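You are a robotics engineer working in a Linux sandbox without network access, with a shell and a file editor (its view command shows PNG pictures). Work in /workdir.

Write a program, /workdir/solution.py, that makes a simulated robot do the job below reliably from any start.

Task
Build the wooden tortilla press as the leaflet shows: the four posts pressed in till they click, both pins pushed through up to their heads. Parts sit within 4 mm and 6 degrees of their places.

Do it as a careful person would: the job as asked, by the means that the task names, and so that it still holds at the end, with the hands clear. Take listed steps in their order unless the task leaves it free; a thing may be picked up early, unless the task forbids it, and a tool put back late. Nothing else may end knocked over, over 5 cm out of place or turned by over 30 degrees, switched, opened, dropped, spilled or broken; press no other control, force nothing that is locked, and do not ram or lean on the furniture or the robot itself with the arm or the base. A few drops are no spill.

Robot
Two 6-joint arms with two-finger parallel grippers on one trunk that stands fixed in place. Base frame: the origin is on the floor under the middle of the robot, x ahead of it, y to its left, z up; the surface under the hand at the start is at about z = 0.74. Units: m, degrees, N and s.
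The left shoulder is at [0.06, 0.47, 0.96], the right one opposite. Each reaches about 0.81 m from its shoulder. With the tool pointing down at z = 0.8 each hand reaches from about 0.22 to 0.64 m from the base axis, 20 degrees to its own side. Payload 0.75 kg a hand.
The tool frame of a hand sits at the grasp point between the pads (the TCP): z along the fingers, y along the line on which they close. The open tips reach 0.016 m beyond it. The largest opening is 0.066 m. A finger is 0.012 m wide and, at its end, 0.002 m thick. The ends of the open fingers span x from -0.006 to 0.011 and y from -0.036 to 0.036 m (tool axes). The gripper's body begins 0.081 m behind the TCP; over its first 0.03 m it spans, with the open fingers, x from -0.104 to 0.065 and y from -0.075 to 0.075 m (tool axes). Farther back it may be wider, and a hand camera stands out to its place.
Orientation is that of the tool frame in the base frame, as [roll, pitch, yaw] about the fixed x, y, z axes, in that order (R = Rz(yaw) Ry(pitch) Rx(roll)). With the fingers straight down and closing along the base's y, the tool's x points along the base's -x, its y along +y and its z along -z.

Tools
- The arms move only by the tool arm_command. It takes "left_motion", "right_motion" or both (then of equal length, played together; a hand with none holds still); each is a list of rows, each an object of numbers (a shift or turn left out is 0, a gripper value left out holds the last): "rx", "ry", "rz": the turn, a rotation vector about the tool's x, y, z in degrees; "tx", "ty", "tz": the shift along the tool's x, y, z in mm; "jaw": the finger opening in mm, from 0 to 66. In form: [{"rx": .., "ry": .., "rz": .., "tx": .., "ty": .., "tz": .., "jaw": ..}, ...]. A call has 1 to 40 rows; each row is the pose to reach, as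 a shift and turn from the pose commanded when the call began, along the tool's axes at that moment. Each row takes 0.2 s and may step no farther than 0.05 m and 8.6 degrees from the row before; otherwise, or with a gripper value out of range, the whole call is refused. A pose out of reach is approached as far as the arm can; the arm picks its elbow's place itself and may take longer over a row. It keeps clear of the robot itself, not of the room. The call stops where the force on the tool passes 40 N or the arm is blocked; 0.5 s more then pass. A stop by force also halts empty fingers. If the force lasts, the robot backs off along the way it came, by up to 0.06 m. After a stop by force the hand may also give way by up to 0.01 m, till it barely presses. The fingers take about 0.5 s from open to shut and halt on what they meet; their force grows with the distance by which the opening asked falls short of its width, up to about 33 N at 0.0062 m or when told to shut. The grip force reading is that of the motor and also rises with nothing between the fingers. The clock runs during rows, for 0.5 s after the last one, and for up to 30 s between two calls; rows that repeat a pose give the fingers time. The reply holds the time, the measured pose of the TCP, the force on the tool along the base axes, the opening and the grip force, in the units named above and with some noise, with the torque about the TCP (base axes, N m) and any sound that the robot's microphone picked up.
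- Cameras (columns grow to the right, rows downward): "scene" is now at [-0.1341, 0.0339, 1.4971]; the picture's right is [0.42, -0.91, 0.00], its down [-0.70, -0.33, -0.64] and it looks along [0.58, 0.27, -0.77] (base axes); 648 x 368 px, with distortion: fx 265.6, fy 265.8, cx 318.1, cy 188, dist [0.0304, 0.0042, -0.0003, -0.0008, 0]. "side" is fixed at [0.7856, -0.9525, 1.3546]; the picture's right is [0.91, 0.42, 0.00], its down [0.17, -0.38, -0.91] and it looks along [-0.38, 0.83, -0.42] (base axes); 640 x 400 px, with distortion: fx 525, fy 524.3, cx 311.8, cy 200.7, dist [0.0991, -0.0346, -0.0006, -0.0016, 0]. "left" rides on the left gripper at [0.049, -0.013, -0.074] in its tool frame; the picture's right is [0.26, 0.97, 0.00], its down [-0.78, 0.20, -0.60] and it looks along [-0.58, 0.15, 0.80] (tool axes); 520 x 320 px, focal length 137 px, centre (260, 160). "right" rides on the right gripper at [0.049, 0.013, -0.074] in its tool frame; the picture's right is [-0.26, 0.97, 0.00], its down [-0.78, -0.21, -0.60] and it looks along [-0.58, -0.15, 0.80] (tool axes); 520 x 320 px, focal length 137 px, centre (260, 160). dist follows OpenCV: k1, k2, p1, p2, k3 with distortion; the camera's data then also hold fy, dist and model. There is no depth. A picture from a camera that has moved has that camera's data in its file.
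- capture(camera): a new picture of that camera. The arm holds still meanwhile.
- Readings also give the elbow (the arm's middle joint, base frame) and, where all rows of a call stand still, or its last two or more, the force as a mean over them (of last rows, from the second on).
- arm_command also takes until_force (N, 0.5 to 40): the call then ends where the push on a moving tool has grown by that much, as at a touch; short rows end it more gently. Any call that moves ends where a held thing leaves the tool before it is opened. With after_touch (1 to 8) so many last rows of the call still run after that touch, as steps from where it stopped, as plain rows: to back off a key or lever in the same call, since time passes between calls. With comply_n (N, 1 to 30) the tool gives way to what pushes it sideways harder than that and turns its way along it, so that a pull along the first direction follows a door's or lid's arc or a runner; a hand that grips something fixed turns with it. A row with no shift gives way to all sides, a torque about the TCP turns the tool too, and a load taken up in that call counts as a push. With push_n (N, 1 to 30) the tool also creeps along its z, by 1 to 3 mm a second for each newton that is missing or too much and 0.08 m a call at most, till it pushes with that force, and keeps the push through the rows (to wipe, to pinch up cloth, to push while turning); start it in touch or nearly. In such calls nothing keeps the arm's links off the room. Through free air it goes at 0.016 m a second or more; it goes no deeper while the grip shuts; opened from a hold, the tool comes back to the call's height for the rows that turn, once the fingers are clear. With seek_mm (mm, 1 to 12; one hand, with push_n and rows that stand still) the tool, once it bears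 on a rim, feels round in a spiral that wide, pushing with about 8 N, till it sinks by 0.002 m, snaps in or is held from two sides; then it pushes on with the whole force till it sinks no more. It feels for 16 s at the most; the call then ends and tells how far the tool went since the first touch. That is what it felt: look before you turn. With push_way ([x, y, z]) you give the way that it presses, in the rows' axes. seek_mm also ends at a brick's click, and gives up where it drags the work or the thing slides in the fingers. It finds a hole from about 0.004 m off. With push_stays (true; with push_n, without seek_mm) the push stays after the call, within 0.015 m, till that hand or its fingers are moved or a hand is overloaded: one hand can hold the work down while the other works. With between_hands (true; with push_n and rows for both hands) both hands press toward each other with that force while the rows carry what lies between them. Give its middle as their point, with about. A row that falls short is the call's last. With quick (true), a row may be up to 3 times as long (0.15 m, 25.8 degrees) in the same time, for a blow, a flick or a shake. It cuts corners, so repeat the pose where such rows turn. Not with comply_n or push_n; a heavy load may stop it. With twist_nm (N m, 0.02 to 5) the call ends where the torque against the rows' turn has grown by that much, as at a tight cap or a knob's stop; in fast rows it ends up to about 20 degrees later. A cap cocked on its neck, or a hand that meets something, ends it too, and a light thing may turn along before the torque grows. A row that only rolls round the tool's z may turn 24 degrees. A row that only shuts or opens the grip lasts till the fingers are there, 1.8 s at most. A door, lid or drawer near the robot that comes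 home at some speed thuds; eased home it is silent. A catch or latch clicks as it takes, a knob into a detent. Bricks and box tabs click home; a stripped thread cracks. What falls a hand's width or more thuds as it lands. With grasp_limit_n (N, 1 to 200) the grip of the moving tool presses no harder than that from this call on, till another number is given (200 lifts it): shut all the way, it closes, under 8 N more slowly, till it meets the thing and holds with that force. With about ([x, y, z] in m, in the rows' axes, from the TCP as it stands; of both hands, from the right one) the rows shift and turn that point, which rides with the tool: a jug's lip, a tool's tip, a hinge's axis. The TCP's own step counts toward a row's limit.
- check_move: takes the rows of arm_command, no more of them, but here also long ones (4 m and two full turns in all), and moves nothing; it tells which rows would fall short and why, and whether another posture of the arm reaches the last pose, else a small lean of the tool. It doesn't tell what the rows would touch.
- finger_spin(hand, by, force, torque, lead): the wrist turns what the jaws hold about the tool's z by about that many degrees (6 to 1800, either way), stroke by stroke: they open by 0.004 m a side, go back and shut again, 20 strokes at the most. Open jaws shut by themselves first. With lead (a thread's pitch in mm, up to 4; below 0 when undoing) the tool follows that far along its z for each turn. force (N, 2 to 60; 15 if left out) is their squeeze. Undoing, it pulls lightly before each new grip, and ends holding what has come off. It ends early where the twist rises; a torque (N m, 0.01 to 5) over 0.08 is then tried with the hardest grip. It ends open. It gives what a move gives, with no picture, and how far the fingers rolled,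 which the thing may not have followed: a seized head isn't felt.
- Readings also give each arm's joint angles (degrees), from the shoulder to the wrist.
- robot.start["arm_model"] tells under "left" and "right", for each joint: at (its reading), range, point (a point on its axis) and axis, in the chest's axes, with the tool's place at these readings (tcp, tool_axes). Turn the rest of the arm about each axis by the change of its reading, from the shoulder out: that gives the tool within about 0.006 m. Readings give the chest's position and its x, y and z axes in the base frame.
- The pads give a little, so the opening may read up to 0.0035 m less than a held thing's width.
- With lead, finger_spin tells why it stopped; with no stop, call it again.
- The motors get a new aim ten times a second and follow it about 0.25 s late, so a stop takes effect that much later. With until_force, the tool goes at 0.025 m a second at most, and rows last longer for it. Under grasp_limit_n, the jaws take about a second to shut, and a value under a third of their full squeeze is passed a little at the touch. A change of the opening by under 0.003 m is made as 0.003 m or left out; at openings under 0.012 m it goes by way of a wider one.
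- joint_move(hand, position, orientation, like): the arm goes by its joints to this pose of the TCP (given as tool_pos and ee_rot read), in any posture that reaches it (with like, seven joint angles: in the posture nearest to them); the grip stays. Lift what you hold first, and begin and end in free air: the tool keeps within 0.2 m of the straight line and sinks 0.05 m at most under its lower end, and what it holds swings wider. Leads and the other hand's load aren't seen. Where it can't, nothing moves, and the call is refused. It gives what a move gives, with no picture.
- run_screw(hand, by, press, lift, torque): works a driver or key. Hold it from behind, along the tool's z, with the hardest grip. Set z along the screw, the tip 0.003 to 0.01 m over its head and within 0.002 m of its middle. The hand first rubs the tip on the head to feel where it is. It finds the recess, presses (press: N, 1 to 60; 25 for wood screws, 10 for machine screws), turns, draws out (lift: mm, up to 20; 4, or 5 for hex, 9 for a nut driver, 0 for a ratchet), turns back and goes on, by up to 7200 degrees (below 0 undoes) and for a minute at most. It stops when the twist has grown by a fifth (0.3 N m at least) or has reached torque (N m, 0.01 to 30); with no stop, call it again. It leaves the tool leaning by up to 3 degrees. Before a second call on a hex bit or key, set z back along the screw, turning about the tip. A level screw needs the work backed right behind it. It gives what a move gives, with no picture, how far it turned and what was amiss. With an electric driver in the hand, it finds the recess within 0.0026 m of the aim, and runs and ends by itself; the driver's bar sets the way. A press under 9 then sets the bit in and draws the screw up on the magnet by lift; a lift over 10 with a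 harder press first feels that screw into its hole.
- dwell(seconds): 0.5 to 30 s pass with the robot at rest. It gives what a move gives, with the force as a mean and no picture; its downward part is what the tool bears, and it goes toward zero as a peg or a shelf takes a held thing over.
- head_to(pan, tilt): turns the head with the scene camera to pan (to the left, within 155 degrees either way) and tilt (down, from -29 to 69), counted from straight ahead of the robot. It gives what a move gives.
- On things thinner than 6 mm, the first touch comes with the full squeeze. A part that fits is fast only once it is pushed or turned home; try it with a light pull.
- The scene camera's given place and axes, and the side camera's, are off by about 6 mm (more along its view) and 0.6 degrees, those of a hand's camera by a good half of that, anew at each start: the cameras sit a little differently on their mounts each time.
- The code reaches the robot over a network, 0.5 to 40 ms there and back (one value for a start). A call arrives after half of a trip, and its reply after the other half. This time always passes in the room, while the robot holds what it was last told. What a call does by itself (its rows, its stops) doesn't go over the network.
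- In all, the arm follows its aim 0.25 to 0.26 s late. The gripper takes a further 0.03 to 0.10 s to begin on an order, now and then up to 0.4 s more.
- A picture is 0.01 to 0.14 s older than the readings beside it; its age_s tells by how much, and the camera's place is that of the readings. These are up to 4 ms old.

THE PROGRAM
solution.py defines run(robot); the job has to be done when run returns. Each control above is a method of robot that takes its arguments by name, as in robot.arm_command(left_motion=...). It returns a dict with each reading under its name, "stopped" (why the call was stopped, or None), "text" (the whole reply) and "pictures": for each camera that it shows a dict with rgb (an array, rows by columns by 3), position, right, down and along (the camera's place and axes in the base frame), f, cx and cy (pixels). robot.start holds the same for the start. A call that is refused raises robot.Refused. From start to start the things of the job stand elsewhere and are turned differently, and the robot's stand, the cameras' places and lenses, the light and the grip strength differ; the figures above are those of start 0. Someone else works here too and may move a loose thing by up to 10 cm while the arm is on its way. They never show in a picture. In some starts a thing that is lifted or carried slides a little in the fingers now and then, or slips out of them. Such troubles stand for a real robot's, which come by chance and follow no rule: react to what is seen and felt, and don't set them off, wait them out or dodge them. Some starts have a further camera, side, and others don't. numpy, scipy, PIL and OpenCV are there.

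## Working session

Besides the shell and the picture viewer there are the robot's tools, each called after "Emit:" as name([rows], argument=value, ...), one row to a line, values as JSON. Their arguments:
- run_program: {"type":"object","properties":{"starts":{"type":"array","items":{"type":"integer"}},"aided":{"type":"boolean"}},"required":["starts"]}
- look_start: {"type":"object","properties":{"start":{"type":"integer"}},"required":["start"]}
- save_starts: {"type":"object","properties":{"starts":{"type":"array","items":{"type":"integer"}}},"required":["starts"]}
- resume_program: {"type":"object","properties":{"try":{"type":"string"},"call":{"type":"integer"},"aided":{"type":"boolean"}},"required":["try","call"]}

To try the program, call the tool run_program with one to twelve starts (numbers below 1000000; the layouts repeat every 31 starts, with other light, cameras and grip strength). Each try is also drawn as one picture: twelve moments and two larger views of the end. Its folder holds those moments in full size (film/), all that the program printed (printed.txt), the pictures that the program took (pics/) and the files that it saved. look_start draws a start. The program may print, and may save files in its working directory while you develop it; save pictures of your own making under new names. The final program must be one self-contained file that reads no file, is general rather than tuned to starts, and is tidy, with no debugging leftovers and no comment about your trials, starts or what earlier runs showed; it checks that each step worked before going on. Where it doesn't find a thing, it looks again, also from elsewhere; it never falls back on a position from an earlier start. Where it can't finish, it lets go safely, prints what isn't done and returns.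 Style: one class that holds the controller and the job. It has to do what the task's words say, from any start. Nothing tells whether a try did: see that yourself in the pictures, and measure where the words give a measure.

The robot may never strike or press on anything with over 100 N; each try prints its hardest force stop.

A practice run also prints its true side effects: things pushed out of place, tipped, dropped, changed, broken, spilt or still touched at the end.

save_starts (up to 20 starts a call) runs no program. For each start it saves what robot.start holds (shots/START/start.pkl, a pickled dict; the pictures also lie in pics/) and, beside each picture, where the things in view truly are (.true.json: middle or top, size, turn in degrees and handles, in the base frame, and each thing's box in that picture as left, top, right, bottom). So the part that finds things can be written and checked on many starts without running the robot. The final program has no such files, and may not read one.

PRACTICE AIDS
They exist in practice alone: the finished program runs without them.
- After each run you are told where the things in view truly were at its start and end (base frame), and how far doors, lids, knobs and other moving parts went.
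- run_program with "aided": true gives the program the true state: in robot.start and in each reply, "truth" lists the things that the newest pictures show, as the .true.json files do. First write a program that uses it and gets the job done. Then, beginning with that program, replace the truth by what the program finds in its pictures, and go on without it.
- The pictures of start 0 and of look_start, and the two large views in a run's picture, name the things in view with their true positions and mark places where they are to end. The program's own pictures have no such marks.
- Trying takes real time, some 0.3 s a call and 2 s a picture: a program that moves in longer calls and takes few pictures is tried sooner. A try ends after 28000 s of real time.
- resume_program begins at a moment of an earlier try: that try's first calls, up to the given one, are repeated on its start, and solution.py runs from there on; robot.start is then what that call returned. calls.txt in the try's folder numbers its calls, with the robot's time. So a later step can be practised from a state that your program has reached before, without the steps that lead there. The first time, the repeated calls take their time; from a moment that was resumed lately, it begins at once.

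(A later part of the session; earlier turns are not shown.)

```bash
cd /workdir && cat src/c_vision.py src/cc_detect.py
```

```text
# ---------------------------------------------------------------- pictures

def stated_pose(picture):
    pose = shift(picture["position"])
    pose[:3, :3] = Rotation.from_matrix(np.c_[picture["right"], picture["down"], picture["along"]]).as_matrix()
    return pose


def project(picture, points):
    """Pixels of points that are given in the camera's frame."""
    x, y = points[..., 0] / points[..., 2], points[..., 1] / points[..., 2]
    if "dist" in picture:
        k1, k2, p1, p2, k3 = picture["dist"]
        r = np.minimum(x * x + y * y, 3)
        grow = 1 + r * (k1 + r * (k2 + r * k3))
        x, y = x * grow + 2 * p1 * x * y + p2 * (r + 2 * x * x), y * grow + p1 * (r + 2 * y * y) + 2 * p2 * x * y
    return np.stack([picture["f"] * x + picture["cx"], picture.get("fy", picture["f"]) * y + picture["cy"]], -1) - 0.5


def in_frame(picture, pixels, border=3):
    return ((pixels > border) & (pixels < np.array(picture["rgb"].shape[1::-1]) - 1 - border)).all(-1)


def cast(scene, eye, rays):
    """What each ray meets first among the scene's (model, pose) pairs and the table."""
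    count = len(rays)
    hit = Record(depth=np.where(rays[:, 2] < -1e-3, (TABLE - eye[2]) / np.minimum(rays[:, 2], -1e-3), 9.0) + 0.006,
                 thing=np.full(count, -1), solid=np.zeros(count, int), normal=np.tile(Z, (count, 1)),
                 colour=np.tile(np.array(COLOURS["table"], float), (count, 1)))
    for k, (model, pose) in enumerate(scene):
        origin, ways = (eye - pose[:3, 3]) @ pose[:3, :3], rays @ pose[:3, :3]
        middle = model.middle - origin
        near = np.flatnonzero(middle @ middle - np.maximum(ways @ middle, 0) ** 2 < model.radius ** 2)
        if not len(near):
            continue
        slope = (ways[near] @ model.planes[..., :3].reshape(-1, 3).T).reshape(len(near), *model.planes.shape[:2])
        slope[np.abs(slope) < 1e-9] = 1e-9
        reach = -(model.planes[..., :3] @ origin + model.planes[..., 3]) / slope
        entries = np.where(slope < 0, reach, -9)
        face, entry = entries.argmax(2), entries.max(2)
        entry[(entry > np.where(slope > 0, reach, 9).min(2)) | (entry < 0)] = 99
        rows = np.flatnonzero(entry.min(1) < hit.depth[near])
        solid, near = entry[rows].argmin(1), near[rows]
        hit.depth[near], hit.thing[near], hit.solid[near] = entry[rows, solid], k, solid
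        hit.normal[near] = model.planes[solid, face[rows, solid], :3] @ pose[:3, :3].T
        hit.colour[near] = model.colours[solid]
    return hit


def features(colours):
    """Brightness and two hues, scaled so that a change of light moves them little."""
    level = colours.sum(-1) / 3 + 15
    return np.stack([0.35 * np.log(level), (colours[..., 0] - colours[..., 1]) / level,
                     (colours[..., 1] - colours[..., 2]) / level], -1)


def outline(picture, camera, scene, k, gap=2.0):
    """Samples of the edges of the scene's k-th thing that should show, about gap pixels apart."""
    model, pose = scene[k]
    edges, relative = model.edges, inverse(camera) @ pose
    sight = edges[:, :3] - inverse(relative)[:3, 3]
    front = [(sight * edges[:, i:i + 3]).sum(1) < 0 for i in (6, 9)]
    sharp = (edges[:, 6:9] * edges[:, 9:12]).sum(1) < 0.6
    points = apply(relative, edges[:, :3])
    index = np.flatnonzero(((front[0] != front[1]) | (front[0] & sharp)) & (points[:, 2] > 0.01))
    points = points[index]
    pixels = project(picture, points)
    steps = project(picture, points + edges[index, 3:6] @ relative[:3, :3].T * edges[index, 12:]) - pixels
    run = np.cumsum(np.minimum(norm(steps, axis=1), gap)) // gap
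    keep = in_frame(picture, pixels) & (np.diff(run, prepend=0) > 0)
    index, points, pixels, steps = index[keep], points[keep], pixels[keep], unit(steps[keep])
    normals = np.c_[-steps[:, 1], steps[:, 0]]
    distance, aside = norm(points, axis=1), np.c_[normals, np.zeros(len(index))] * 0.8 / picture["f"]
    rays = unit(np.vstack([points / points[:, 2:] + way * aside for way in (-1, 1)])) @ camera[:3, :3].T
    hit = Record(**{name: value.reshape(2, len(index), *value.shape[1:])
                    for name, value in vars(cast(scene, camera[:3, 3], rays)).items()})
    slack = 0.002 + 3 * distance / picture["f"]
    own = (hit.thing == k) & (hit.solid == model.owner[index]) & (np.abs(hit.depth - distance) < 2 * slack)
    differs = (hit.colour[0] != hit.colour[1]).any(1) | (model.creases & (hit.normal.prod(0).sum(1) < 0.7))
    good = own.any(0) & differs & (own | (hit.depth > distance - 0.6 * slack)).all(0)
    lit = hit.colour * (0.55 + 0.45 * np.clip(hit.normal[..., 2:], 0, 1))
    pull = picture["f"] / points[:, 2:] * np.c_[normals, -(normals * points[:, :2]).sum(1) / points[:, 2]]
    pull = pull @ relative[:3, :3]
    return Record(pixels=pixels[good], normals=normals[good], sides=lit[:, good], index=index[good],
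                  jacobian=np.c_[pull, np.cross(edges[index, :3], pull)][good])


def responses(picture, edges, reach):
    """How much each place on each edge's normal, in half pixels, looks like that edge; and the colours there."""
    offsets = np.arange(-reach - 1, reach + 1.01, 0.5)
    image = picture.setdefault("float", picture["rgb"].astype(np.float32))
    colours = 0
    for aside in (-1, 0, 1):
        centres = edges.pixels + aside * edges.normals[:, ::-1] * [1, -1]
        grid = (centres[:, None] + edges.normals[:, None] * offsets[:, None]).astype(np.float32)
        colours = colours + cv2.remap(image, grid, None, cv2.INTER_LINEAR, borderMode=cv2.BORDER_REPLICATE) / 3
    seen = features(colours)
    step, expected = seen[:, 4:] - seen[:, :-4], features(edges.sides[1]) - features(edges.sides[0])
    scale = np.c_[np.full(len(expected), 0.2), np.repeat(0.1 + 0.22 * norm(expected[:, 1:], axis=1)[:, None], 2, 1)]
    actual, wanted = step / scale[:, None], (expected / scale)[:, None]
    part = np.clip((actual * wanted).sum(2) / ((wanted ** 2).sum(2) + 1e-6), 0.5, 1.4)
    likeness = np.exp(-0.5 * ((actual - part[..., None] * wanted) ** 2).sum(2))
    return offsets[2:-2], norm(step, axis=2) * likeness, colours


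def match(picture, edges, reach):
    """The offset in pixels and the strength of the best edge near each sample."""
    offsets, response, colours = responses(picture, edges, reach)
    rows = np.arange(len(response))
    peak = (response >= np.roll(response, 1, 1)) & (response > np.roll(response, -1, 1))
    peak[:, [0, -1]] = False
    best = (np.sqrt(response) * peak * np.exp(-0.5 * (offsets / reach) ** 2)).argmax(1)
    slope = np.einsum("nsc,nc->ns", colours[:, 3:-1] - colours[:, 1:-3], colours[rows, best + 4] - colours[rows, best])
    window = np.clip(best[:, None] + np.arange(-3, 4), 0, len(offsets) - 1)
    weight = np.maximum(slope[rows[:, None], window], 0)
    weight = np.maximum(weight - 0.3 * weight.max(1, keepdims=True), 0) + 1e-9
    return (weight * offsets[window]).sum(1) / weight.sum(1), response[rows, best] * peak[rows, best]


def root(covariance):
    values, vectors = np.linalg.eigh(covariance)
    return vectors * np.sqrt(np.maximum(values, 1e-14))


def search(picture, edges, covariance):
    """The twist within the covariance that lays the samples best on edges, by a random search that narrows."""
    factor = root(covariance)
    thin = slice(None, None, len(edges.pixels) // 200 + 1)
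    edges = Record(pixels=edges.pixels[thin], normals=edges.normals[thin], sides=edges.sides[:, thin],
                   jacobian=edges.jacobian[thin])
    moves = (edges.jacobian @ factor).astype(np.float32)
    scatter = np.percentile(norm(moves, axis=1), 80)
    if scatter < 0.7:
        return np.zeros(6)
    reach = int(np.clip(3.5 * scatter, 4, 40))
    response = np.minimum(responses(picture, edges, reach)[1], 0.15).astype(np.float32)
    response[:, [0, -1]] = 0
    random = np.random.default_rng(0)
    trials = random.normal(size=(int(np.clip(400 * scatter, 400, 4000)), 6))
    first = np.arange(len(moves)) * response.shape[1]
    for blur, scale in ((0.6, 0.5), (0.45, 0.3), (0.3, 0.15), (0.15, 0.08), (0, 0)):
        soft = cv2.GaussianBlur(response, (0, 1), max(1.0, blur * min(scatter, 12))).ravel()
        places = np.clip(2 * (trials.astype(np.float32) @ moves.T + reach) + 0.5, 0, 4 * reach).astype(int)
        score = soft[first + places].sum(1) - 0.03 * (trials ** 2).sum(1)
        best = trials[np.argsort(-score)[:20]]
        trials = np.vstack([best, np.repeat(best, 40, 0)
                            + scale * random.normal(size=(800, 6)) * random.random((800, 1))])
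    return factor @ best[0]


def fit(picture, camera, scene, k, covariance, fewest=10):
    """Fits the scene's k-th thing to the picture. Gives the twist of the thing, its information matrix and how
    many of its edges were met; None where too little of it shows."""
    model, pose = scene[k]
    factor = root(covariance)

    def sample(twist):
        return outline(picture, camera,
                       scene[:k] + [(model, pose @ from_twist(twist))] + scene[k + 1:], k)

    edges = sample(np.zeros(6))
    if len(edges.pixels) < fewest:
        return None
    twist = search(picture, edges, covariance)
    for reach in (3, 2, 1.5) if twist.any() else (2,):
        edges = sample(twist) if twist.any() else edges
        if len(edges.pixels) < fewest:
            return None
        offsets, strength = match(picture, edges, reach)
        trust, start = np.clip(strength / 0.15, 0, 1) ** 2 * (strength > 0.025), twist
        for _ in range(6):
            misses = offsets - edges.jacobian @ (twist - start)
            weight = trust / (1 + (misses / (0.3 * reach)) ** 2) ** 2 / 0.6 ** 2
            information = edges.jacobian.T @ (edges.jacobian * weight[:, None])
            evidence = edges.jacobian.T @ (weight * offsets) + information @ start
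            twist = factor @ np.linalg.solve(factor.T @ information @ factor + np.eye(6), factor.T @ evidence)
    slack = np.clip(0.4 * MM * norm(edges.jacobian[:, :3], axis=1), 0.8, 1.3)
    met = np.clip((strength - 0.015) / 0.05, 0, 1) * (np.abs(offsets - edges.jacobian @ (twist - start)) < slack)
    plain = np.clip(norm(features(edges.sides[1]) - features(edges.sides[0]), axis=1) / 0.4, 0.25, 1)
    return Record(relative=inverse(camera) @ pose @ from_twist(twist), twist=twist, information=information,
                  slope=evidence - information @ twist, count=len(met), share=met @ plain / plain.sum(), edges=edges)



COLOUR_CELLS = (66, 190, 110)


def on_table(x, y, margin):
    return (x > 0.17 - margin) & (x < 0.9 + margin) & (y > -0.55 - margin) & (y < 0.95 + margin)


def pixel_rays(picture):
    """The way that each pixel looks, in the camera's frame."""
    height, width = picture["rgb"].shape[:2]
    pixels = np.stack(np.meshgrid(np.arange(width), np.arange(height)), -1).reshape(-1, 1, 2) + 0.5
    matrix = np.array([[picture["f"], 0, picture["cx"]], [0, picture.get("fy", picture["f"]), picture["cy"]], [0, 0, 1]])
    flat = cv2.undistortPoints(pixels, matrix, np.array(picture.get("dist", [0.0] * 5)))[:, 0]
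    return unit(np.c_[flat, np.ones(len(flat))])


def evened(picture, table):
    """The features of all pixels, with the light evened out by those that should show the table."""
    rgb, wanted = picture["rgb"].astype(np.float32) + 1, np.array(COLOURS["table"], np.float32)
    table = table.reshape(rgb.shape[:2])
    light = np.median(rgb[table] if table.sum() > 300 else rgb.reshape(-1, 3), 0)
    for scatter in ((0.12, 0.06, 0.06), (0.05, 0.03, 0.018)):
        miss = (features(rgb * wanted / light) - features(wanted)) / scatter
        weight = (table * np.exp(-0.5 * (miss ** 2).sum(2)))[..., None]
        sums = cv2.GaussianBlur(np.dstack([rgb * weight + light / 100, weight + 0.01]).astype(np.float32), (0, 0), 22)
        light = sums[..., :3] / sums[..., 3:]
    return features(rgb * wanted / light).reshape(-1, 3).astype(np.float32)


def colour_cells(seen):
    return np.ravel_multi_index(((seen - [0.9, -1.4, -0.3]) / 0.02).astype(int).T, COLOUR_CELLS, mode="clip")


@lru_cache(None)
def likelihood(colour, upward):
    """How likely each cell of features is on a face of this colour, in chance shade, glare and overexposure."""
    random, count = np.random.default_rng(0), 200000

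    def either(chance, usual, rare):
        return np.where(random.random((count, 1)) < chance, rare, usual)

    def normal(mean, scatter, columns=1):
        return random.normal(mean, scatter, (count, columns))

    shade = either(0.25 if upward else 0.85, normal(0.02, 0.1), normal(-0.6, 0.35))
    looks = colour * np.exp(shade * (1 + normal(1, 0.25) * [0, 0.25, 0.7]) + normal(0, 0.01 + (np.ptp(colour) / max(colour)) ** 3 / 8, 3))
    glare = either(0.3 if upward else 0.1, normal(0, 1500), normal(0, 100) ** 2) * np.exp(2 * shade)
    looks = np.minimum(np.sqrt(np.maximum(looks ** 2 + glare, 25)), normal(255, 35) * normal(1, 0.06, 3))
    mirrored = COLOURS["table"] * np.exp(shade * random.random((count, 1)))
    looks += either(0.3 if upward else 0.6, 0, np.abs(normal(0, 0.25))) * (mirrored - looks) + normal(0, 1.5, 3)
    cells = np.bincount(colour_cells(features(looks.clip(0))), minlength=np.prod(COLOUR_CELLS)).reshape(COLOUR_CELLS)
    return gaussian_filter(cells.astype(np.float32), 0.6).ravel() / np.float32(count * 0.02 ** 3) + np.float32(0.01)


def read_view(picture, camera, scene):
    """What is left to explain in a picture: for each pixel its ray, how far off the scene lies there, its colour, and
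    how likely that colour is for the scene."""
    rays = pixel_rays(picture) @ camera[:3, :3].T
    hit = cast(scene, camera[:3, 3], rays)
    spots = camera[:3, 3] + rays * hit.depth[:, None]
    table = (hit.thing < 0) & on_table(spots[:, 0], spots[:, 1], 0)
    seen, usual = evened(picture, table), np.zeros(len(rays), np.float32)
    cells, codes = colour_cells(seen), (hit.colour @ [2 ** 17, 2 ** 9, 2] + (hit.normal[:, 2] > 0.3)).astype(int)
    for code, first in zip(*np.unique(codes, return_index=True)):
        usual[codes == code] = likelihood(tuple(hit.colour[first]), code % 2)[cells[codes == code]]
    miss = seen - features(np.array(COLOURS["table"], np.float32))
    plain = miss[table & (norm(miss / [0.08, 0.06, 0.04], axis=1) < 1)]
    grain = (plain.T @ plain + 0.01 * np.eye(3)) / (len(plain) + 30)
    bare = np.exp(-0.5 * (miss @ np.linalg.inv(grain) * miss).sum(1)) / np.sqrt(np.linalg.det(2 * np.pi * grain))
    usual = np.where(hit.thing < 0, 0.3 * likelihood(COLOURS["table"], False)[cells] + bare, usual)
    clear, odd = (mask.reshape(picture["rgb"].shape[:2]).astype(np.uint8) for mask in (
        table & (bare > 100), np.isin(hit.colour[:, 2], [COLOURS["paper"][2], COLOURS["robot"][2]])))
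    clear, hull = cv2.erode(cv2.medianBlur(clear, 5), np.ones((5, 5))), np.zeros_like(clear)
    if clear.any():
        hull = cv2.dilate(cv2.fillConvexPoly(hull, cv2.convexHull(cv2.findNonZero(clear)), 1), np.ones((11, 11)))
    trusted = (hull > cv2.dilate(odd, np.ones((9, 9)))).ravel()
    return Record(picture=picture, camera=camera, rays=rays, depth=hit.depth, cells=cells, usual=usual + 0.1,
                  most=np.where(trusted, 3, 0.4), table=spots[clear.ravel() > 0])


def evidence(view, model):
    """For each solid, its sides and its top, how much each pixel speaks for it. Paper may be printed on."""
    maps = {colour: [np.log(likelihood(colour, upward)[view.cells] / view.usual)
                     .clip(-1 if colour == COLOURS["paper"] else -3, view.most) for upward in (False, True)]
            for colour in set(map(tuple, model.colours))}
    return np.array([maps[tuple(colour)] for colour in model.colours], np.float32)


def rough_score(view, shape, maps, poses, thin=1):
    """How well each pose of the shape explains the picture, by points on its surface."""
    samples, relative = shape.surface, (inverse(view.camera) @ poses).astype(np.float32)
    points = apply(relative, samples.points[::thin].astype(np.float32))
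    points[..., 2] = np.maximum(points[..., 2], 0.02)
    facing = -np.einsum("hnc,hnc->hn", points, samples.normals[::thin] @ np.swapaxes(relative[:, :3, :3], 1, 2))
    pixels = project(view.picture, points) + 0.5
    index = np.where(in_frame(view.picture, pixels, 0), pixels.astype(int) @ [1, view.picture["rgb"].shape[1]], -1)
    shows = (facing > 0) & (index >= 0) & (norm(points, axis=2) < view.depth[index] + 0.005)
    upward = (poses[:, 2, :3] @ samples.normals[::thin].T > 0.3).astype(int)
    area = facing / points[..., 2] ** 3 * samples.area * thin * view.picture["f"] ** 2
    return (maps[samples.solids[::thin], upward, index] * area * shows).sum(1)


def exact_score(view, model, maps, pose):
    """How well the model explains the picture, pixel by pixel."""
    middle = apply(pose, model.middle[None])[0] - view.camera[:3, 3]
    near = np.flatnonzero(middle @ middle - np.maximum(view.rays @ middle, 0) ** 2 < model.radius ** 2)
    hit = cast([(model, pose)], view.camera[:3, 3], view.rays[near])
    shows = (hit.thing == 0) & (hit.depth < view.depth[near] + 0.005)
    return maps[hit.solid, (hit.normal[:, 2] > 0.3).astype(int), near][shows].sum()


def suggest(view, shape, maps, level, allowed, count):
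    """The likeliest poses in which the shape lies about, unlike each other. The function level gives the height of
    what lies under places, and allowed tells where it may be."""
    random, eye = np.random.default_rng(0), view.camera[:3, 3]

    def lying(ways, places):
        return shift(np.c_[places[:, :2], level(places)]) @ turn(Z, places[:, 2]) @ shape.lies[ways]

    spots = eye + view.rays * (view.depth - 0.02)[:, None]
    chance = cv2.blur(maps[0].max(0).reshape(view.picture["rgb"].shape[:2]), (3, 3)).ravel().clip(0) ** 3
    chance *= allowed(spots, shape.model.radius) * (spots[:, 2] < TABLE + 0.05 + shape.model.radius)
    if not chance.any():
        return []
    seeds = random.choice(len(chance), 5000, p=chance / chance.sum(dtype=float))
    ways, places = random.integers(len(shape.lies), size=len(seeds)), np.c_[spots[seeds, :2], random.random(len(seeds)) * 360]
    own = random.choice(shape.surface.points[shape.surface.solids == 0], len(seeds))
    own = apply(lying(ways, places), own[:, None])[:, 0]
    places[:, :2] += (eye + view.rays[seeds] * ((own[:, 2] - eye[2]) / np.minimum(view.rays[seeds, 2], -0.01))[:, None] - own)[:, :2]
    size, extents = shape.model.radius, np.ptp(apply(shape.lies, shape.model.corners), axis=1)
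    extents[:, 2] = 70 * extents[:, :2].min(1) / extents[:, :2].max(1)
    for thin, keep, scale in ((4, 120, 0.4), (3, 60, 0.25), (2, 40, 0.15), (1, 25, 0.1), (1, 20, 0.05), (1, count, 0)):
        score = rough_score(view, shape, maps, lying(ways, places), thin)
        score[~allowed(places, 0)] = 0
        kept, free = [], score > 0
        while free.any() and len(kept) < keep:
            kept.append(np.argmax(score * free))
            apart = places - places[kept[-1]]
            free &= (ways != ways[kept[-1]]) | (norm(apart[:, :2], axis=1) > size / 2) | (np.cos(np.radians(apart[:, 2])) < 0.85)
        if not kept or not scale:
            return list(lying(ways[kept], places[kept])) if kept else []
        noise = random.normal(size=(len(kept), 25, 3)) * np.linspace(0, 1, 25)[:, None] ** 2 * extents[ways[kept], None]
        noise = apply(turn(Z, places[kept, 2]), scale * noise)
        ways, places = np.repeat(ways[kept], 25), (places[kept][:, None] + noise).reshape(-1, 3)
```

```bash
cd /workdir && cat src/d_sense.py
```

```text
# ---------------------------------------------------------------- the controller and the job

# An arm's errors: joint offsets, give per N m, a part that changes from posture to posture, the shoulder's shift.
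OFFSETS, GIVE, LOCAL, STAND = slice(0, 6), slice(6, 12), slice(12, 18), slice(18, 21)
LOCAL_ERROR = np.array([0.05, 0.05, 0.07, 0.12, 0.12, 0.15])
ARM_ERROR = np.r_[[1.5, 1.5, 2, 3, 3, 3], [1e-4, 0.12, 0.25, 0.8, 0.8, 1e-4], LOCAL_ERROR, [4 * MM] * 3]
GOOD_SHARE, SURE_SHARE = 0.45, 0.65
DRAG_COST = 2.5
PATIENCE = 14
PARKED, STANDING_BY = np.array([0, -28, 95, 0, 85, 0.0]), np.array([0, -12, 95, 0, 85, 0.0])
INVENTORY = ("base", "plate", "leaflet", "board", "tall post", "tall post", "short post", "short post", "block",
             "rest", "lever", "pin", "pin")
FIXTURES = ("leaflet", "board", "rest")
LARGE = ("base", "plate") + FIXTURES


def among(body, bodies):
    return any(body is each for each in bodies)


def is_held(thing):
    return hasattr(thing.parent, "joints")


class Setback(Exception):
    """Something did not go as planned; the step is worth another try."""


class PressBuilder:
    def __init__(self, robot):
        self.robot = robot
        self.covariance = np.zeros((0, 0))
        self.bodies, self.things, self.arms, self.cameras = [], [], {}, {}
        self.lenses, self.viewpoints, self.clicks, self.job, self.wall = robot.start["pictures"], [], 0, None, 1.0
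        for side in SHOULDERS:
            self.arms[side] = Record(
                side=side, errors=np.zeros(len(ARM_ERROR)), states=self.add_states(np.diag(ARM_ERROR ** 2)),
                joints=None, aim=None, way=np.zeros(6), lag=np.array([0, -0.6, -0.3, 0, 0, 0.0]),
                play=np.array([0.3, 0.45, 0.35, 0.12, 0.15, 0.35]),
                held=None, width=0.0, mishaps=0, stopped=False, calibrated=False)
            self.cameras[side] = self.add_body(self.arms[side], hand_camera_mount(side), spread((2, 2, 4), 0.35))
        head = Record(parent=None, pose=np.eye(4), states=None)
        self.cameras["scene"] = self.add_body(head, np.eye(4), spread((6, 6, 11), 0.6))
        for kind in INVENTORY:
            self.things.append(self.add_body(None, np.eye(4), spread(1, 1), kind=kind, shape=SHAPES[kind], found=False,
                                             sure=False, seen=False, absent=False, missed=0, tried=[], drags=0,
                                             step=None, done=False))
        self.base = self.things[INVENTORY.index("base")]
        self.note(robot.start)

    # ------------------------------------------------------------ the estimate

    def add_states(self, covariance):
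        first = len(self.covariance)
        self.covariance = block_diag(self.covariance, covariance)
        return np.arange(first, len(self.covariance))

    def add_body(self, parent, pose, covariance, **more):
        self.bodies.append(Record(parent=parent, pose=pose, states=self.add_states(covariance), **more))
        return self.bodies[-1]

    def other(self, arm):
        return self.arms["left" if arm.side == "right" else "right"]

    def error_basis(self, arm, joints):
        """How the joints' true angles depend on the arm's errors."""
        torques = gravity_torques(chain(arm.side, joints), arm.held.shape.mass if arm.held else 0)
        return np.c_[np.eye(6), np.diag(torques), np.eye(6), np.zeros((6, 3))]

    def arm_frames(self, arm):
        frames = chain(arm.side, arm.joints + arm.basis @ arm.errors)
        return shift(arm.errors[STAND]) @ np.array(frames)

    def pose(self, body):
        """Where an arm's tool, a camera or a thing is in the room."""
        if body is None:
            return np.eye(4)
        return self.arm_frames(body)[-1] if hasattr(body, "joints") else self.pose(body.parent) @ body.pose

    def jacobian(self, body):
        """How the body's twist depends on the filter's states."""
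        result = np.zeros((6, len(self.covariance)))
        if hasattr(body, "joints"):
            frames = self.arm_frames(body)
            back = inverse(frames[-1])
            axes = np.array([adjoint(back @ joint)[:, 3:] @ axis for joint, axis in zip(frames, JOINT_AXES)])
            result[:, body.states] = np.radians(axes.T) @ body.basis
            result[:3, body.states[STAND]] = back[:3, :3]
        elif body is not None:
            result = adjoint(inverse(body.pose)) @ self.jacobian(body.parent)
            if body.states is not None:
                result[:, body.states] += np.eye(6)
        return result

    def relative(self, body, reference):
        """The body's pose as seen from the reference, and the jacobian of its twist."""
        pose = inverse(self.pose(reference)) @ self.pose(body)
        return pose, self.jacobian(body) - adjoint(inverse(pose)) @ self.jacobian(reference)

    def doubt(self, body, reference):
        jacobian = self.relative(body, reference)[1]
        return jacobian @ self.covariance @ jacobian.T

    def measure(self, body, reference, pose, information, slope, floor):
        """Takes in a measured pose of the body as seen from the reference."""
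        soften = np.linalg.inv(np.eye(6) + information @ floor)
        information, slope = soften @ information, soften @ slope
        done = np.zeros(len(self.covariance))
        for _ in range(3):
            present, jacobian = self.relative(body, reference)
            miss = to_twist(inverse(present) @ pose) + jacobian @ done
            cross = self.covariance @ jacobian.T
            gain = cross @ np.linalg.inv(np.eye(6) + information @ jacobian @ cross)
            change = gain @ (information @ miss + slope) - done
            done += change
            for arm in self.arms.values():
                arm.errors += change[arm.states]
            for each in self.bodies:
                each.pose = each.pose @ from_twist(change[each.states])
            if norm(jacobian @ change) < 0.01:
                break
        self.covariance -= gain @ information @ cross.T
        self.covariance = (self.covariance + self.covariance.T) / 2

    def loosen(self, body, covariance):
        self.covariance[np.ix_(body.states, body.states)] += covariance

    def put(self, body, parent, pose, covariance):
        """Forgets what was known of the body and sets it anew."""
        body.parent, body.pose = parent, pose
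        self.covariance[body.states] = self.covariance[:, body.states] = 0
        self.loosen(body, covariance)

    def attach(self, body, parent):
        """From now on the body moves with this parent."""
        pose, jacobian = self.relative(body, parent)
        cross = jacobian @ self.covariance
        self.covariance[body.states], self.covariance[:, body.states] = cross, cross.T
        self.covariance[np.ix_(body.states, body.states)] = cross @ jacobian.T
        body.parent, body.pose = parent, pose

    def note(self, reply):
        """Takes in the readings of a reply."""
        self.clicks += "heard: snap" in reply["text"]
        for side, arm in self.arms.items():
            tool = shift(reply[side + "_tool_pos"])
            tool[:3, :3] = Rotation.from_euler("xyz", reply[side + "_ee_rot"], degrees=True).as_matrix()
            sense = -1 if side == "left" else 1
            coarse = np.delete(reply[side + "_joint angles"], 2) * [sense, 1, 1, sense, 1, sense]
            joints = min(postures(side, tool), key=lambda each: np.abs(each - coarse).max())
            joints = joints if np.abs(joints - coarse).max() < 1 else coarse
            if arm.joints is not None and np.abs(joints - arm.joints).max() > 0.1:
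                keep = 0.9 * np.exp(-np.abs(joints - arm.joints).max() / 20)
                local = arm.states[LOCAL]
                arm.errors[LOCAL] *= keep
                self.covariance[local] *= keep
                self.covariance[:, local] *= keep
                self.covariance[local, local] += (1 - keep ** 2) * LOCAL_ERROR ** 2
            arm.joints, arm.basis = joints, self.error_basis(arm, joints)
            arm.opening, arm.force = reply[side + "_gripper_width"], np.array(reply[side + "_wrist_force"])
        return reply

    # ------------------------------------------------------------ looking

    def middle(self, thing):
        return apply(self.pose(thing), thing.shape.model.middle[None])[0]

    def known(self):
        return [thing for thing in self.things if thing.found]

    def family(self, thing):
        """The thing and all that has been fitted to it."""
        return [thing] + [member for each in self.things if each.parent is thing for member in self.family(each)]

    def robot_scene(self, *without):
        scene = [(PLATFORM_MODEL, np.eye(4))]
        for arm in self.arms.values():
            frames = self.arm_frames(arm)
            fingers = [frames[-1] @ shift(0, way * arm.opening / 2, 0) for way in (1, -1)]
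            if not among(arm, without):
                scene += [(LIMB_MODEL, frames[1] @ turn(Y, ELBOW_SET)), (LIMB_MODEL, frames[3]), (BODY_MODEL, frames[-1]),
                          *zip(FINGERTIP_MODELS, fingers), *zip(KNUCKLE_MODELS, fingers)]
        return scene

    def scene(self, first, *without):
        """All that may show in a picture, beginning with the given thing, if any."""
        things = [first] * bool(first) + [thing for thing in self.known() if not among(thing, (first, *without))]
        return [shown(thing.shape, self.pose(thing)) for thing in things] + self.robot_scene(*without)

    def photograph(self, name):
        reply = self.robot.capture(camera=name)
        picture = dict(reply["pictures"][name], camera=self.cameras[name])
        self.clicks += "heard: snap" in reply["text"]
        if name not in self.arms:
            picture["camera"].parent.pose = stated_pose(picture)
        return picture

    def look(self, name, *focus):
        """Takes a picture and learns from it."""
        self.study(self.photograph(name), focus)

    def study(self, picture, focus=()):
        """Fits to the picture all things that are not in doubt. A held pin is no use to its own hand's camera."""
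        camera, things = picture["camera"], self.known()
        scene = self.scene(None)
        for thing in self.things:
            thing.seen = thing.absent = False
        sighted = [(thing, outline(picture, self.pose(camera), scene, k)) for k, thing in enumerate(things)
                   if (thing.sure or among(thing, focus)) and not (thing.kind == "pin" and thing.parent is camera.parent)]
        sighted.sort(key=lambda each: (each[0].missed > 0, -len(each[1].pixels)))
        standing = [(thing, edges) for thing, edges in sighted if not is_held(thing) and len(edges.pixels) >= 10]
        guess = self.guess_camera(picture, standing) if standing else None
        for thing, edges in sighted:
            if len(edges.pixels) >= 10 or among(thing, focus):
                self.sight(picture, thing, among(thing, focus), None if is_held(thing) else guess)
                guess = None if thing.seen and not is_held(thing) and len(edges.pixels) > 60 else guess

    def guess_camera(self, picture, sighted):
        """Where a camera of doubtful pose is, judged by all that stands in its view; None if it is known well."""
        pose, doubt = self.pose(picture["camera"]), self.doubt(picture["camera"], sighted[0][0])
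        edges = Record(pixels=np.vstack([each.pixels for _, each in sighted]),
                       normals=np.vstack([each.normals for _, each in sighted]),
                       sides=np.hstack([each.sides for _, each in sighted]),
                       jacobian=np.vstack([-each.jacobian @ adjoint(inverse(self.pose(thing)) @ pose)
                                           for thing, each in sighted]))
        if np.median(norm(edges.jacobian @ root(doubt), axis=1)) < 2.5:
            return None
        return pose @ from_twist(search(picture, edges, doubt))

    def sight(self, picture, thing, in_focus, guess=None):
        """Fits one thing to the picture. A thing in focus is also sought farther off, for it may have moved."""
        camera, scene = picture["camera"], self.scene(thing)
        self.loosen(thing, spread(0.03, 0.02))
        pose, doubt = self.pose(camera), self.doubt(thing, camera)
        if guess is not None:
            lever = adjoint(inverse(scene[0][1]) @ guess)
            pose, doubt = guess, self.doubt(thing, None) + lever @ spread(3, 0.7) @ lever.T
        doubt = 2 * doubt + thing.shape.blur
        result = fit(picture, pose, scene, 0, doubt)
        if in_focus:
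            freedom = self.freedom(thing)
            wider = fit(picture, pose, scene, 0, doubt + freedom)
            if wider and wider.share > GOOD_SHARE and (
                    not result or wider.share > result.share + 0.05 + 2 / wider.count):
                self.loosen(thing, freedom)
                result = wider
        if result and result.share > GOOD_SHARE + 2 / result.count:
            self.measure(thing, camera, result.relative, result.information, result.slope, thing.shape.blur)
            thing.seen, thing.missed = True, 0
        elif result and result.count > 40 and result.share < 0.35:
            thing.absent, thing.missed = True, thing.missed + 1
        return result

    def freedom(self, thing, millimetres=7, degrees=8, otherwise=(0.3, 0.5)):
        """The covariance of a slide, between the fingers for a held thing and else level, and of what else it does."""
        if is_held(thing):
            axes = inverse(thing.pose) @ shift(0, 0, 0.006) @ turn(X, 90)
        else:
            axes = inverse(self.pose(thing)) @ shift(self.middle(thing))
        slide = spread((millimetres, millimetres, otherwise[0]), (otherwise[1], otherwise[1], degrees))
        return adjoint(axes) @ slide @ adjoint(axes).T

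    def calibrate_mount(self, picture, arm):
        """Finds how a hand's camera sits on its mount from the fingertips in its picture."""
        camera = picture["camera"]
        for model, way in zip(FINGERTIP_MODELS, (1, -1)):
            finger = Record(parent=arm, pose=shift(0, way * arm.opening / 2, 0), states=None)
            scene = [(model, self.pose(finger))] + [each for each in self.robot_scene() if each[0] is not model]
            result = fit(picture, self.pose(camera), scene, 0, 2 * self.doubt(finger, camera))
            if result and result.share > 0.7:
                self.measure(finger, camera, result.relative, result.information, result.slope, spread(0.15, 0.7))
```

```bash
cd /workdir && cat src/e_find.py src/f_move.py
```

```text
    # ------------------------------------------------------------ finding

    def level(self, thing):
        """A function that gives the height of what the thing would lie on at some places."""
        holders = [each for each in self.known() if each is not thing and each.kind in thing.shape.holders]

        def height(places):
            result = np.full(len(places), TABLE)
            for holder in holders:
                own, half = placed(self.pose(holder), holder.shape.blocks)[0]
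                above = (np.abs((places[:, :2] - own[:2, 3]) @ own[:2, :2]) < half[:2]).all(1)
                result[above] = np.maximum(result[above], own[2, 3] + half[2] + 0.01 * (holder.kind == "rest"))
            return result

        return height

    def judge(self, view, maps, thing, pose, leaning=(0.7, 1)):
        """Fits the thing to the picture from this pose on, and rates the outcome by its colours and its edges."""
        shape = thing.shape
        self.put(thing, None, pose, np.zeros((6, 6)))
        doubt = self.freedom(thing, 3, 5, leaning)
        doubt[:3, :3] += np.diag((0.05 * np.ptp(shape.model.corners, axis=0) * (np.abs(pose[2, :3]) < 0.1)) ** 2)
        result = fit(view.picture, view.camera, self.scene(thing), 0,
                     doubt + self.doubt(thing, view.picture["camera"]) / 4, 6)
        pose, share = (pose @ from_twist(result.twist), result.share) if result else (pose, 0)
        sunk = distances(apply(pose, shape.skin), self.furniture(*self.family(thing))).min() < -0.012
        colour = 0 if sunk else max(exact_score(view, shape.model, maps, pose), 0)
        return Record(pose=pose, doubt=doubt, share=share, score=colour * (share + 0.05) ** 1.5)

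    def detect(self, picture, thing, near=None):
        """Seeks the thing anew in a picture, near a point or anywhere. Gives how well it was met, 0 if not at all."""
        shape, before, close = thing.shape, self.pose(thing), among(picture["camera"].parent, self.arms.values())
        view = read_view(picture, self.pose(picture["camera"]), self.scene(None, *self.family(thing)))
        maps = evidence(view, shape.model)

        def allowed(places, margin):
            inside = on_table(places[:, 0], places[:, 1], margin) & (places[:, 1] < self.wall + margin)
            return inside if near is None else inside & (norm(places[:, :2] - near[:2], axis=1) < 0.14 + margin)

        def best_of(poses, *more):
            options = [self.judge(view, maps, thing, pose) for pose in poses] + list(more)
            return max(options, key=lambda option: option.score, default=Record(score=0))

        best = best_of(suggest(view, shape, maps, self.level(thing), allowed, 8) + [before] * thing.found)
        if best.score:
            middle, core = shift(apply(best.pose, np.array([shape.model.middle, shape.model.solids[0].corners.mean(0)])))
            best = best_of([pivot @ turn(Z, angle) @ inverse(pivot) @ best.pose for pivot, angle in
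                            ((middle, 180), (core, 0), (core, 90), (core, 180), (core, 270))], best)
            if close and shape.holders:
                leaning = self.judge(view, maps, thing, best.pose, (3, 9))
                best = leaning if leaning.score and leaning.share > best.share + 0.08 else best
        if best.score < (100 if close else 15) or best.share < (GOOD_SHARE if close else 0.35):
            self.put(thing, None, before, self.freedom(thing))
            return 0
        self.put(thing, None, best.pose, best.doubt)
        thing.found, thing.missed = True, 0
        if close or best.share > SURE_SHARE:
            self.sight(picture, thing, False)
        return best.share

    def vagueness(self, arm, tool, thing):
        """How vague a picture from this pose of the tool would leave the place of the thing's lead."""
        camera = self.cameras[arm.side]
        edges = outline(self.lenses[arm.side], tool @ camera.pose, self.scene(thing, arm), 0)
        doubt = np.linalg.inv(edges.jacobian.T @ edges.jacobian + np.linalg.inv(self.freedom(thing)))
        lever = adjoint(shift(-thing.shape.lead))[:3]
        return np.log(np.trace(lever @ doubt @ lever.T) + (0.4 * MM) ** 2)

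    def inspect(self, arm, point, distance, thing=None, roll=None, gap=0.018):
        """Brings the hand's camera to where it sees the point well, and the thing if one is given, and takes a
        picture. Gives None where the arm can't get there."""
        tilt, lean, spin = np.array(np.meshgrid((0, 20, 35, 50, 65), np.arange(0, 360, 30), np.arange(0, 360, 20),
                                                indexing="ij")).reshape(3, -1)
        tools = (shift(point) @ turn(Z, lean) @ turn(Y, tilt) @ turn(Z, spin - lean) @ turn(X, 180)
                 @ shift(0, 0, -distance))
        cost, bends = self.reach(arm, tools[:, None])
        joints = np.nan_to_num(postures(arm.side, tools)[np.arange(len(tools)), bends])
        cost += ((tilt - 15) / 40) ** 2 + np.abs(joints - arm.joints).max(1) / 150
        if roll is not None:
            cost += ((joints[:, 5] - roll) / 40) ** 2
        if thing:
            cost += 6 * hidden(apply(inverse(tools) @ self.pose(thing), thing.shape.skin)).mean(1)
        for earlier in self.viewpoints:
            cost += 2 * (norm(tools[:, :3] - earlier[:3], axis=(1, 2)) < 0.7)
        index = cost.reshape(-1, 18).argmin(1) + 18 * np.arange(len(cost) // 18)
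        options = []
        for i in index[np.argsort(cost[index])][:np.isfinite(cost[index]).sum()]:
            goal = joints[i] - arm.basis @ arm.errors
            if len(options) < (20 if thing else 1) and self.path_room(arm, [goal, goal], WIDEST)[0].min() > gap:
                options.append((cost[i] + (self.vagueness(arm, tools[i], thing) if thing else 0), i))
        if not options:
            return None
        i = min(options)[1]
        self.travel(arm, tools[i], bends[i], None if arm.held else WIDEST)
        return self.photograph(arm.side)

    def close_up(self, point, distance, thing=None):
        """A picture of the point by the hand that is nearer to it, or else by the other."""
        for arm in sorted(self.arms.values(), key=lambda arm: norm(point - SHOULDERS[arm.side]) + 0.2 * bool(arm.held)):
            if norm(point[:2] - self.pose(self.other(arm))[:2, 3]) < 0.35:
                self.stand_by(self.other(arm))
            for farther in (0, 0.08):
                picture = self.inspect(arm, point, distance + farther, thing)
                if picture:
                    return picture
        return None

    def overview(self):
        for arm in self.arms.values():
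            self.park(arm)
        return self.photograph("scene")

    def confirm(self, thing):
        """Finds the thing anew in a close picture of where it seems to be."""
        for _ in range(3):
            near = self.middle(thing)
            picture = self.close_up(near, 0.05 + thing.shape.model.radius, thing)
            if not picture:
                break
            self.study(picture)
            share = self.detect(picture, thing, near)
            if not share:
                break
            if share > SURE_SHARE - 0.05 * len(self.viewpoints) and norm(self.middle(thing) - near) < 0.04:
                thing.sure = True
                break
            self.viewpoints.append(self.pose(picture["camera"].parent))
        self.viewpoints.clear()
        return thing.sure

    def search_pictures(self, thing):
        """Pictures in which a missing part may show: of where it is likely, from the head, then of all the table."""
        likely = [self.middle(each) for each in self.known() if each is thing or (thing.kind, each.kind) == ("pin", "rest")]
        yield from (self.close_up(np.r_[point[:2], TABLE], 0.16) for point in likely[::-1])
        yield self.overview()
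        spots = np.array([(x, y, TABLE) for x in (0.27, 0.42, 0.57, 0.7) for y in np.arange(-0.36, self.wall - 0.1, 0.2)])
        start = likely[-1] if likely else np.zeros(3)
        yield from (self.close_up(spot, 0.17) for spot in spots[np.argsort(norm(spots - start, axis=1))])

    def locate(self, part):
        """Makes sure where a part is, looking ever farther afield."""
        part.sure = False
        if part.found and self.confirm(part):
            return
        for picture in filter(None, self.search_pictures(part)):
            self.study(picture)
            if self.detect(picture, part) and self.confirm(part):
                return
        part.found = False
        raise Setback(f"the {part.kind} is nowhere to be seen")

    def take_stock(self):
        """Finds from the head all that is missing or has moved. Only large things are seen well enough from there."""
        picture = self.overview()
        self.study(picture)
        for thing in self.things:
            if thing.parent is None and (not thing.sure or thing.missed > 1) and thing.kind != "pin":
                thing.sure = self.detect(picture, thing) > SURE_SHARE and thing.kind in LARGE
        edge = read_view(picture, self.pose(picture["camera"]), self.scene(None)).table[:, 1].max(initial=0)
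        self.wall = max([edge] + [self.middle(thing)[1] + 0.19 for thing in self.things if thing.sure])

    def survey(self):
        """Makes sure of every loose part that is in doubt."""
        for thing in self.things:
            if thing.kind not in FIXTURES and thing.parent is None and (not thing.sure or thing.missed > 1):
                self.locate(thing)

    def calibrate(self, arm):
        """Learns the arm's errors from how the large things look from several postures."""
        marks = sorted((thing for thing in self.things if thing.sure and thing.kind in LARGE and thing.kind != "leaflet"),
                       key=lambda thing: norm(self.middle(thing) - SHOULDERS[arm.side]))[:3]
        for thing, roll in zip(marks * 3, (0, 60, -60)):
            picture = self.inspect(arm, self.middle(thing), 0.18, roll=roll, gap=0.035)
            if picture:
                self.study(picture)
        self.park(arm)
        arm.calibrated = True

    # ------------------------------------------------------------ moving

    def joints_for(self, arm, tool, bend=None):
        """The joint readings at which the tool is truly at the pose, with the wrist bent as now unless told."""
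        joints = postures(arm.side, shift(-arm.errors[STAND]) @ tool)
        joints = joints[int(arm.joints[4] + arm.errors[4] < 0) if bend is None else bend]
        if np.isnan(joints).any():
            raise Setback("a pose is out of reach")
        joints = joints - self.error_basis(arm, joints) @ arm.errors
        if (joints < JOINT_RANGE[0]).any() or (joints > JOINT_RANGE[1]).any():
            raise Setback("a pose is beyond a joint's range")
        return joints

    def command(self, arm, aims, jaw=None):
        """One call with a row for each of the commanded joint angles."""
        steps = inverse(chain(arm.side, arm.aim)[-1]) @ chain(arm.side, np.array(aims))[-1]
        rows = [dict(zip(("tx", "ty", "tz", "rx", "ry", "rz"), map(float, [*twist[:3] / MM, *np.degrees(twist[3:])])))
                for twist in map(to_twist, steps)]
        if jaw is not None:
            rows[0]["jaw"] = float(np.clip(jaw / MM, 0, 66))
        self.order(arm, aims[-1], self.robot.arm_command, **{arm.side + "_motion": rows})

    def order(self, arm, aim, control, **arguments):
        """Gives the robot an order that takes the arm's aim somewhere, and sees that it went well."""
        try:
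            reply = self.note(control(**arguments))
        except self.robot.Refused as refusal:
            raise Setback(str(refusal)) from refusal
        arm.aim, part = aim, arm.held
        if reply["stopped"]:
            arm.aim, arm.way, arm.stopped = arm.joints + arm.lag, np.zeros(6), True
        if part and part.sure and arm.opening < arm.width - 5 * MM or part and arm.opening < 2.5 * MM:
            part.sure = False
            if arm.opening < 2.5 * MM:
                self.attach(part, None)
                arm.held = part.step = None
                part.pose[2, 3] -= max(self.middle(part)[2] - TABLE - 0.02, 0)
            raise Setback(f"the {part.kind} has slipped")
        if reply["stopped"]:
            raise Setback(reply["stopped"])

    def play(self, arm, aims, pace=1.0, jaw=None):
        """Moves the aim along a path of joint angles, starting and ending gently."""
        aims = np.vstack([arm.aim, aims])
        aims = np.vstack([np.linspace(a, b, int(np.abs(b - a).max() / 2) + 2)[:-1] for a, b in zip(aims, aims[1:])]
                         + [aims[-1]])
        tools = chain(arm.side, aims)[-1]
        turns = Rotation.from_matrix((inverse(tools[:-1]) @ tools[1:])[:, :3, :3]).magnitude()
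        effort = np.max([norm(np.diff(tools[:, :3, 3], axis=0), axis=1) / 0.04, np.degrees(turns) / 7.5,
                         np.abs(np.diff(aims, axis=0)).max(1) / 9], 0)
        effort = np.r_[0, np.cumsum(effort + 1e-9)] / pace
        count = int(np.ceil(effort[-1])) + (effort[-1] > 0.5)
        marks = np.cumsum(np.r_[0.5, np.ones(max(count - 2, 0)), 0.5][:count])
        rows = np.array([np.interp(marks / marks[-1] * effort[-1], effort, each) for each in aims.T]).T
        rows[:, 2] = np.maximum(rows[:, 2], ELBOW_SET + 4)
        rows = np.clip(rows, JOINT_RANGE[0] + 0.2, JOINT_RANGE[1] - 0.2)
        for first in range(0, count, 22):
            self.command(arm, rows[first:first + 22], jaw)

    def bearing(self, arm, joints, push):
        """By how much the aim has to lead the soft joints to bear the load in the hand and to push with it."""
        frames = chain(arm.side, joints)
        if not arm.held:
            return joint_torques(frames, apply(frames[-1], TIP[None])[0], push) / STIFFNESS
        shape = arm.held.shape
        centre, lead = apply(frames[-1] @ arm.held.pose, np.array([shape.centre, shape.lead]))
        return (joint_torques(frames, centre, 9.81 * shape.mass * Z) + joint_torques(frames, lead, push)) / STIFFNESS

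    def follow(self, arm, path, pace=1.0, jaw=None, push=None):
        """Moves along a path of joint readings, in free air or in touch and pushing with a force. The aim leads each
        joint by its sag and its friction; in free air both are learnt from how far the joint fell short."""
        aims, before, force = [], arm.joints, np.zeros(3) if push is None else push
        for joints in path:
            moves = np.abs(joints - before) > 0.04
            way = np.where(moves, np.sign(joints - before), arm.way)
            if np.abs(joints - before).max() < 8 and (way != arm.way).any() and not force.any():
                aims.append(before + arm.lag + arm.play * way + self.bearing(arm, before, force))
            pushing = self.bearing(arm, joints, force) - self.bearing(arm, joints, 0 * force)
            arm.way = np.where(np.abs(pushing) > 0.4 * arm.play, np.sign(pushing), way)
            aims.append(joints + arm.lag + arm.play * arm.way + self.bearing(arm, joints, force))
            before = np.where(moves, joints, before)
        far = np.abs(path[-1] - arm.joints).max() > 15
        self.play(arm, aims, pace, jaw)
        if push is None:
            short = np.clip(path[-1] - arm.joints, -1.5, 1.5)
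            arm.lag = arm.lag + (0.6 if far else 0.35) * short
            arm.play = np.clip(arm.play + (0.04 if far else 0.12) * short * arm.way, 0.05, 1.0)

    def line(self, arm, tool):
        """The joint readings along the straight line from where the tool is to the pose."""
        start = self.pose(arm)
        twist = to_twist(inverse(start) @ tool)
        count = int(max(norm(twist[:3]) / 0.015, np.degrees(norm(twist[3:])) / 4)) + 1
        path = np.array([self.joints_for(arm, start @ from_twist(twist * (i + 1) / count)) for i in range(count)])
        if np.abs(np.diff(np.vstack([arm.joints, path]), axis=0)).max() > 40:
            raise Setback("a joint would have to swing round")
        return path

    def glide(self, arm, tool, pace=0.5, **options):
        self.follow(arm, self.line(arm, tool), pace, **options)

    def settle(self, arm, tool, tolerance=1.0 * MM, point=TIP, tries=4):
        """Brings the tool to the pose till the given point of it is within the tolerance."""
        for _ in range(tries):
            miss = inverse(tool) @ self.pose(arm)
            if norm(apply(miss, point[None]) - point) < tolerance and norm(to_twist(miss)[3:]) < tolerance / 0.07:
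                return True
            self.glide(arm, tool)
        return False

    def relax(self, arm):
        """Takes all push out of the arm where it stands."""
        arm.way = np.zeros(6)
        self.follow(arm, [arm.joints], 0.5, push=np.zeros(3))

    def set_jaw(self, arm, opening):
        self.command(arm, [arm.aim], opening)

    def swing(self, arm, joints):
        """Goes by the joints, which also makes the commanded pose known exactly."""
        tool, sense = chain(arm.side, joints)[-1], -1 if arm.side == "left" else 1
        arm.way, arm.stopped = np.zeros(6), False
        self.order(arm, joints, self.robot.joint_move, hand=arm.side, position=tool[:3, 3].tolist(),
                   orientation=Rotation.from_matrix(tool[:3, :3]).as_euler("xyz", degrees=True).tolist(),
                   like=np.insert(joints * [sense, 1, 1, sense, 1, sense], 2, 0).tolist())

    def obstacles(self, arm, *without):
        """The boxes that this arm has to keep clear of."""
        other = self.other(arm)
        frames = self.arm_frames(other)
        blocks = self.furniture(arm.held, *without) + placed(frames[-1], gripper_blocks(other.opening))
        return blocks + placed(frames[3], LIMB_BLOCKS) + placed(frames[1] @ turn(Y, ELBOW_SET), LIMB_BLOCKS)

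    def furniture(self, *without):
        """The boxes of all that stands about, and of the room beyond the table's left edge."""
        wall = (shift(0.5, self.wall + 0.5, 1), np.array([1, 0.5, 1]))
        return [wall] + PLATFORM_BLOCKS + [block for thing in self.known() if not among(thing, without)
                                           for block in placed(self.pose(thing), thing.shape.blocks)]

    def path_room(self, arm, path, opening):
        """The clearance of the hand and its load at close steps along a path of joint readings."""
        steps = np.vstack([np.linspace(a, b, int(np.abs(b - a).max() / 1.5) + 2) for a, b in zip(path, path[1:])])
        frames = chain(arm.side, steps + arm.basis @ arm.errors)
        own = gripper_skin(opening)
        if arm.held:
            own = np.vstack([own, apply(arm.held.pose, arm.held.shape.skin)])
        points = np.hstack([apply(frames[-1], own), apply(frames[3], skin(LIMB_BLOCKS, 0.08))]) + arm.errors[STAND]
        room = np.minimum(distances(points, self.obstacles(arm), 0.04), points[..., 2] - TABLE).min(1)
        return room, apply(frames[-1], own)

    def raised(self, arm, joints, height):
        """The same posture with the hand higher, and nearer the shoulder if it has to be."""
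        tool = chain(arm.side, joints)[-1]
        inward = unit((SHOULDERS[arm.side] - tool[:3, 3]) * [1, 1, 0])
        for back in (0, 0.03, 0.08):
            result = postures(arm.side, shift(height * Z + back * inward) @ tool)[int(joints[4] < 0)]
            if np.abs(result - joints).max() < 50 and (result > JOINT_RANGE[0]).all() and (result < JOINT_RANGE[1]).all():
                return result
        return joints - [0, height / 0.008, 0, 0, 0, 0]

    def travel(self, arm, tool, bend, jaw=None):
        self.travel_to(arm, self.joints_for(arm, tool, bend), jaw)

    def travel_to(self, arm, goal, jaw=None):
        """Goes to a posture on the lowest path that is clear."""
        opening = arm.opening if jaw is None else max(jaw, arm.opening)
        ends = self.path_room(arm, [arm.joints, goal], opening)[0][[0, -1]]
        best, best_room = None, -np.inf
        for height, tuck in ((0, 0), (0.03, 0), (0.06, 0), (0.1, 0), (0.15, 0), (0.06, 1), (0.12, 1), (0.22, 0)):
            path = [arm.joints, self.raised(arm, arm.joints, height), self.raised(arm, goal, height), goal]
            if tuck:
                path[2:2] = [np.r_[each[0], 0, 75, each[3:]] for each in path[1:3]]
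            room, points = self.path_room(arm, path, opening)
            run = np.r_[0, np.cumsum(norm(np.diff(points, axis=0), axis=2).max(1))]
            needed = np.minimum(0.022, np.minimum(ends[0] + 0.15 * run, ends[1] + 0.15 * (run[-1] - run)) - 0.003)
            if (room - needed).min() > best_room:
                best, best_room = path, (room - needed).min()
            if best_room >= 0:
                break
        if best_room < -0.012:
            raise Setback("no clear path")
        self.follow(arm, best[1:], 0.6 if arm.held and arm.held.shape.mass > 0.2 else 1.0, jaw)

    def park(self, arm):
        """Takes the hand aside, out of the other's way and out of the head's view."""
        if np.abs(arm.joints - PARKED).max() > 5:
            self.travel_to(arm, PARKED)
```

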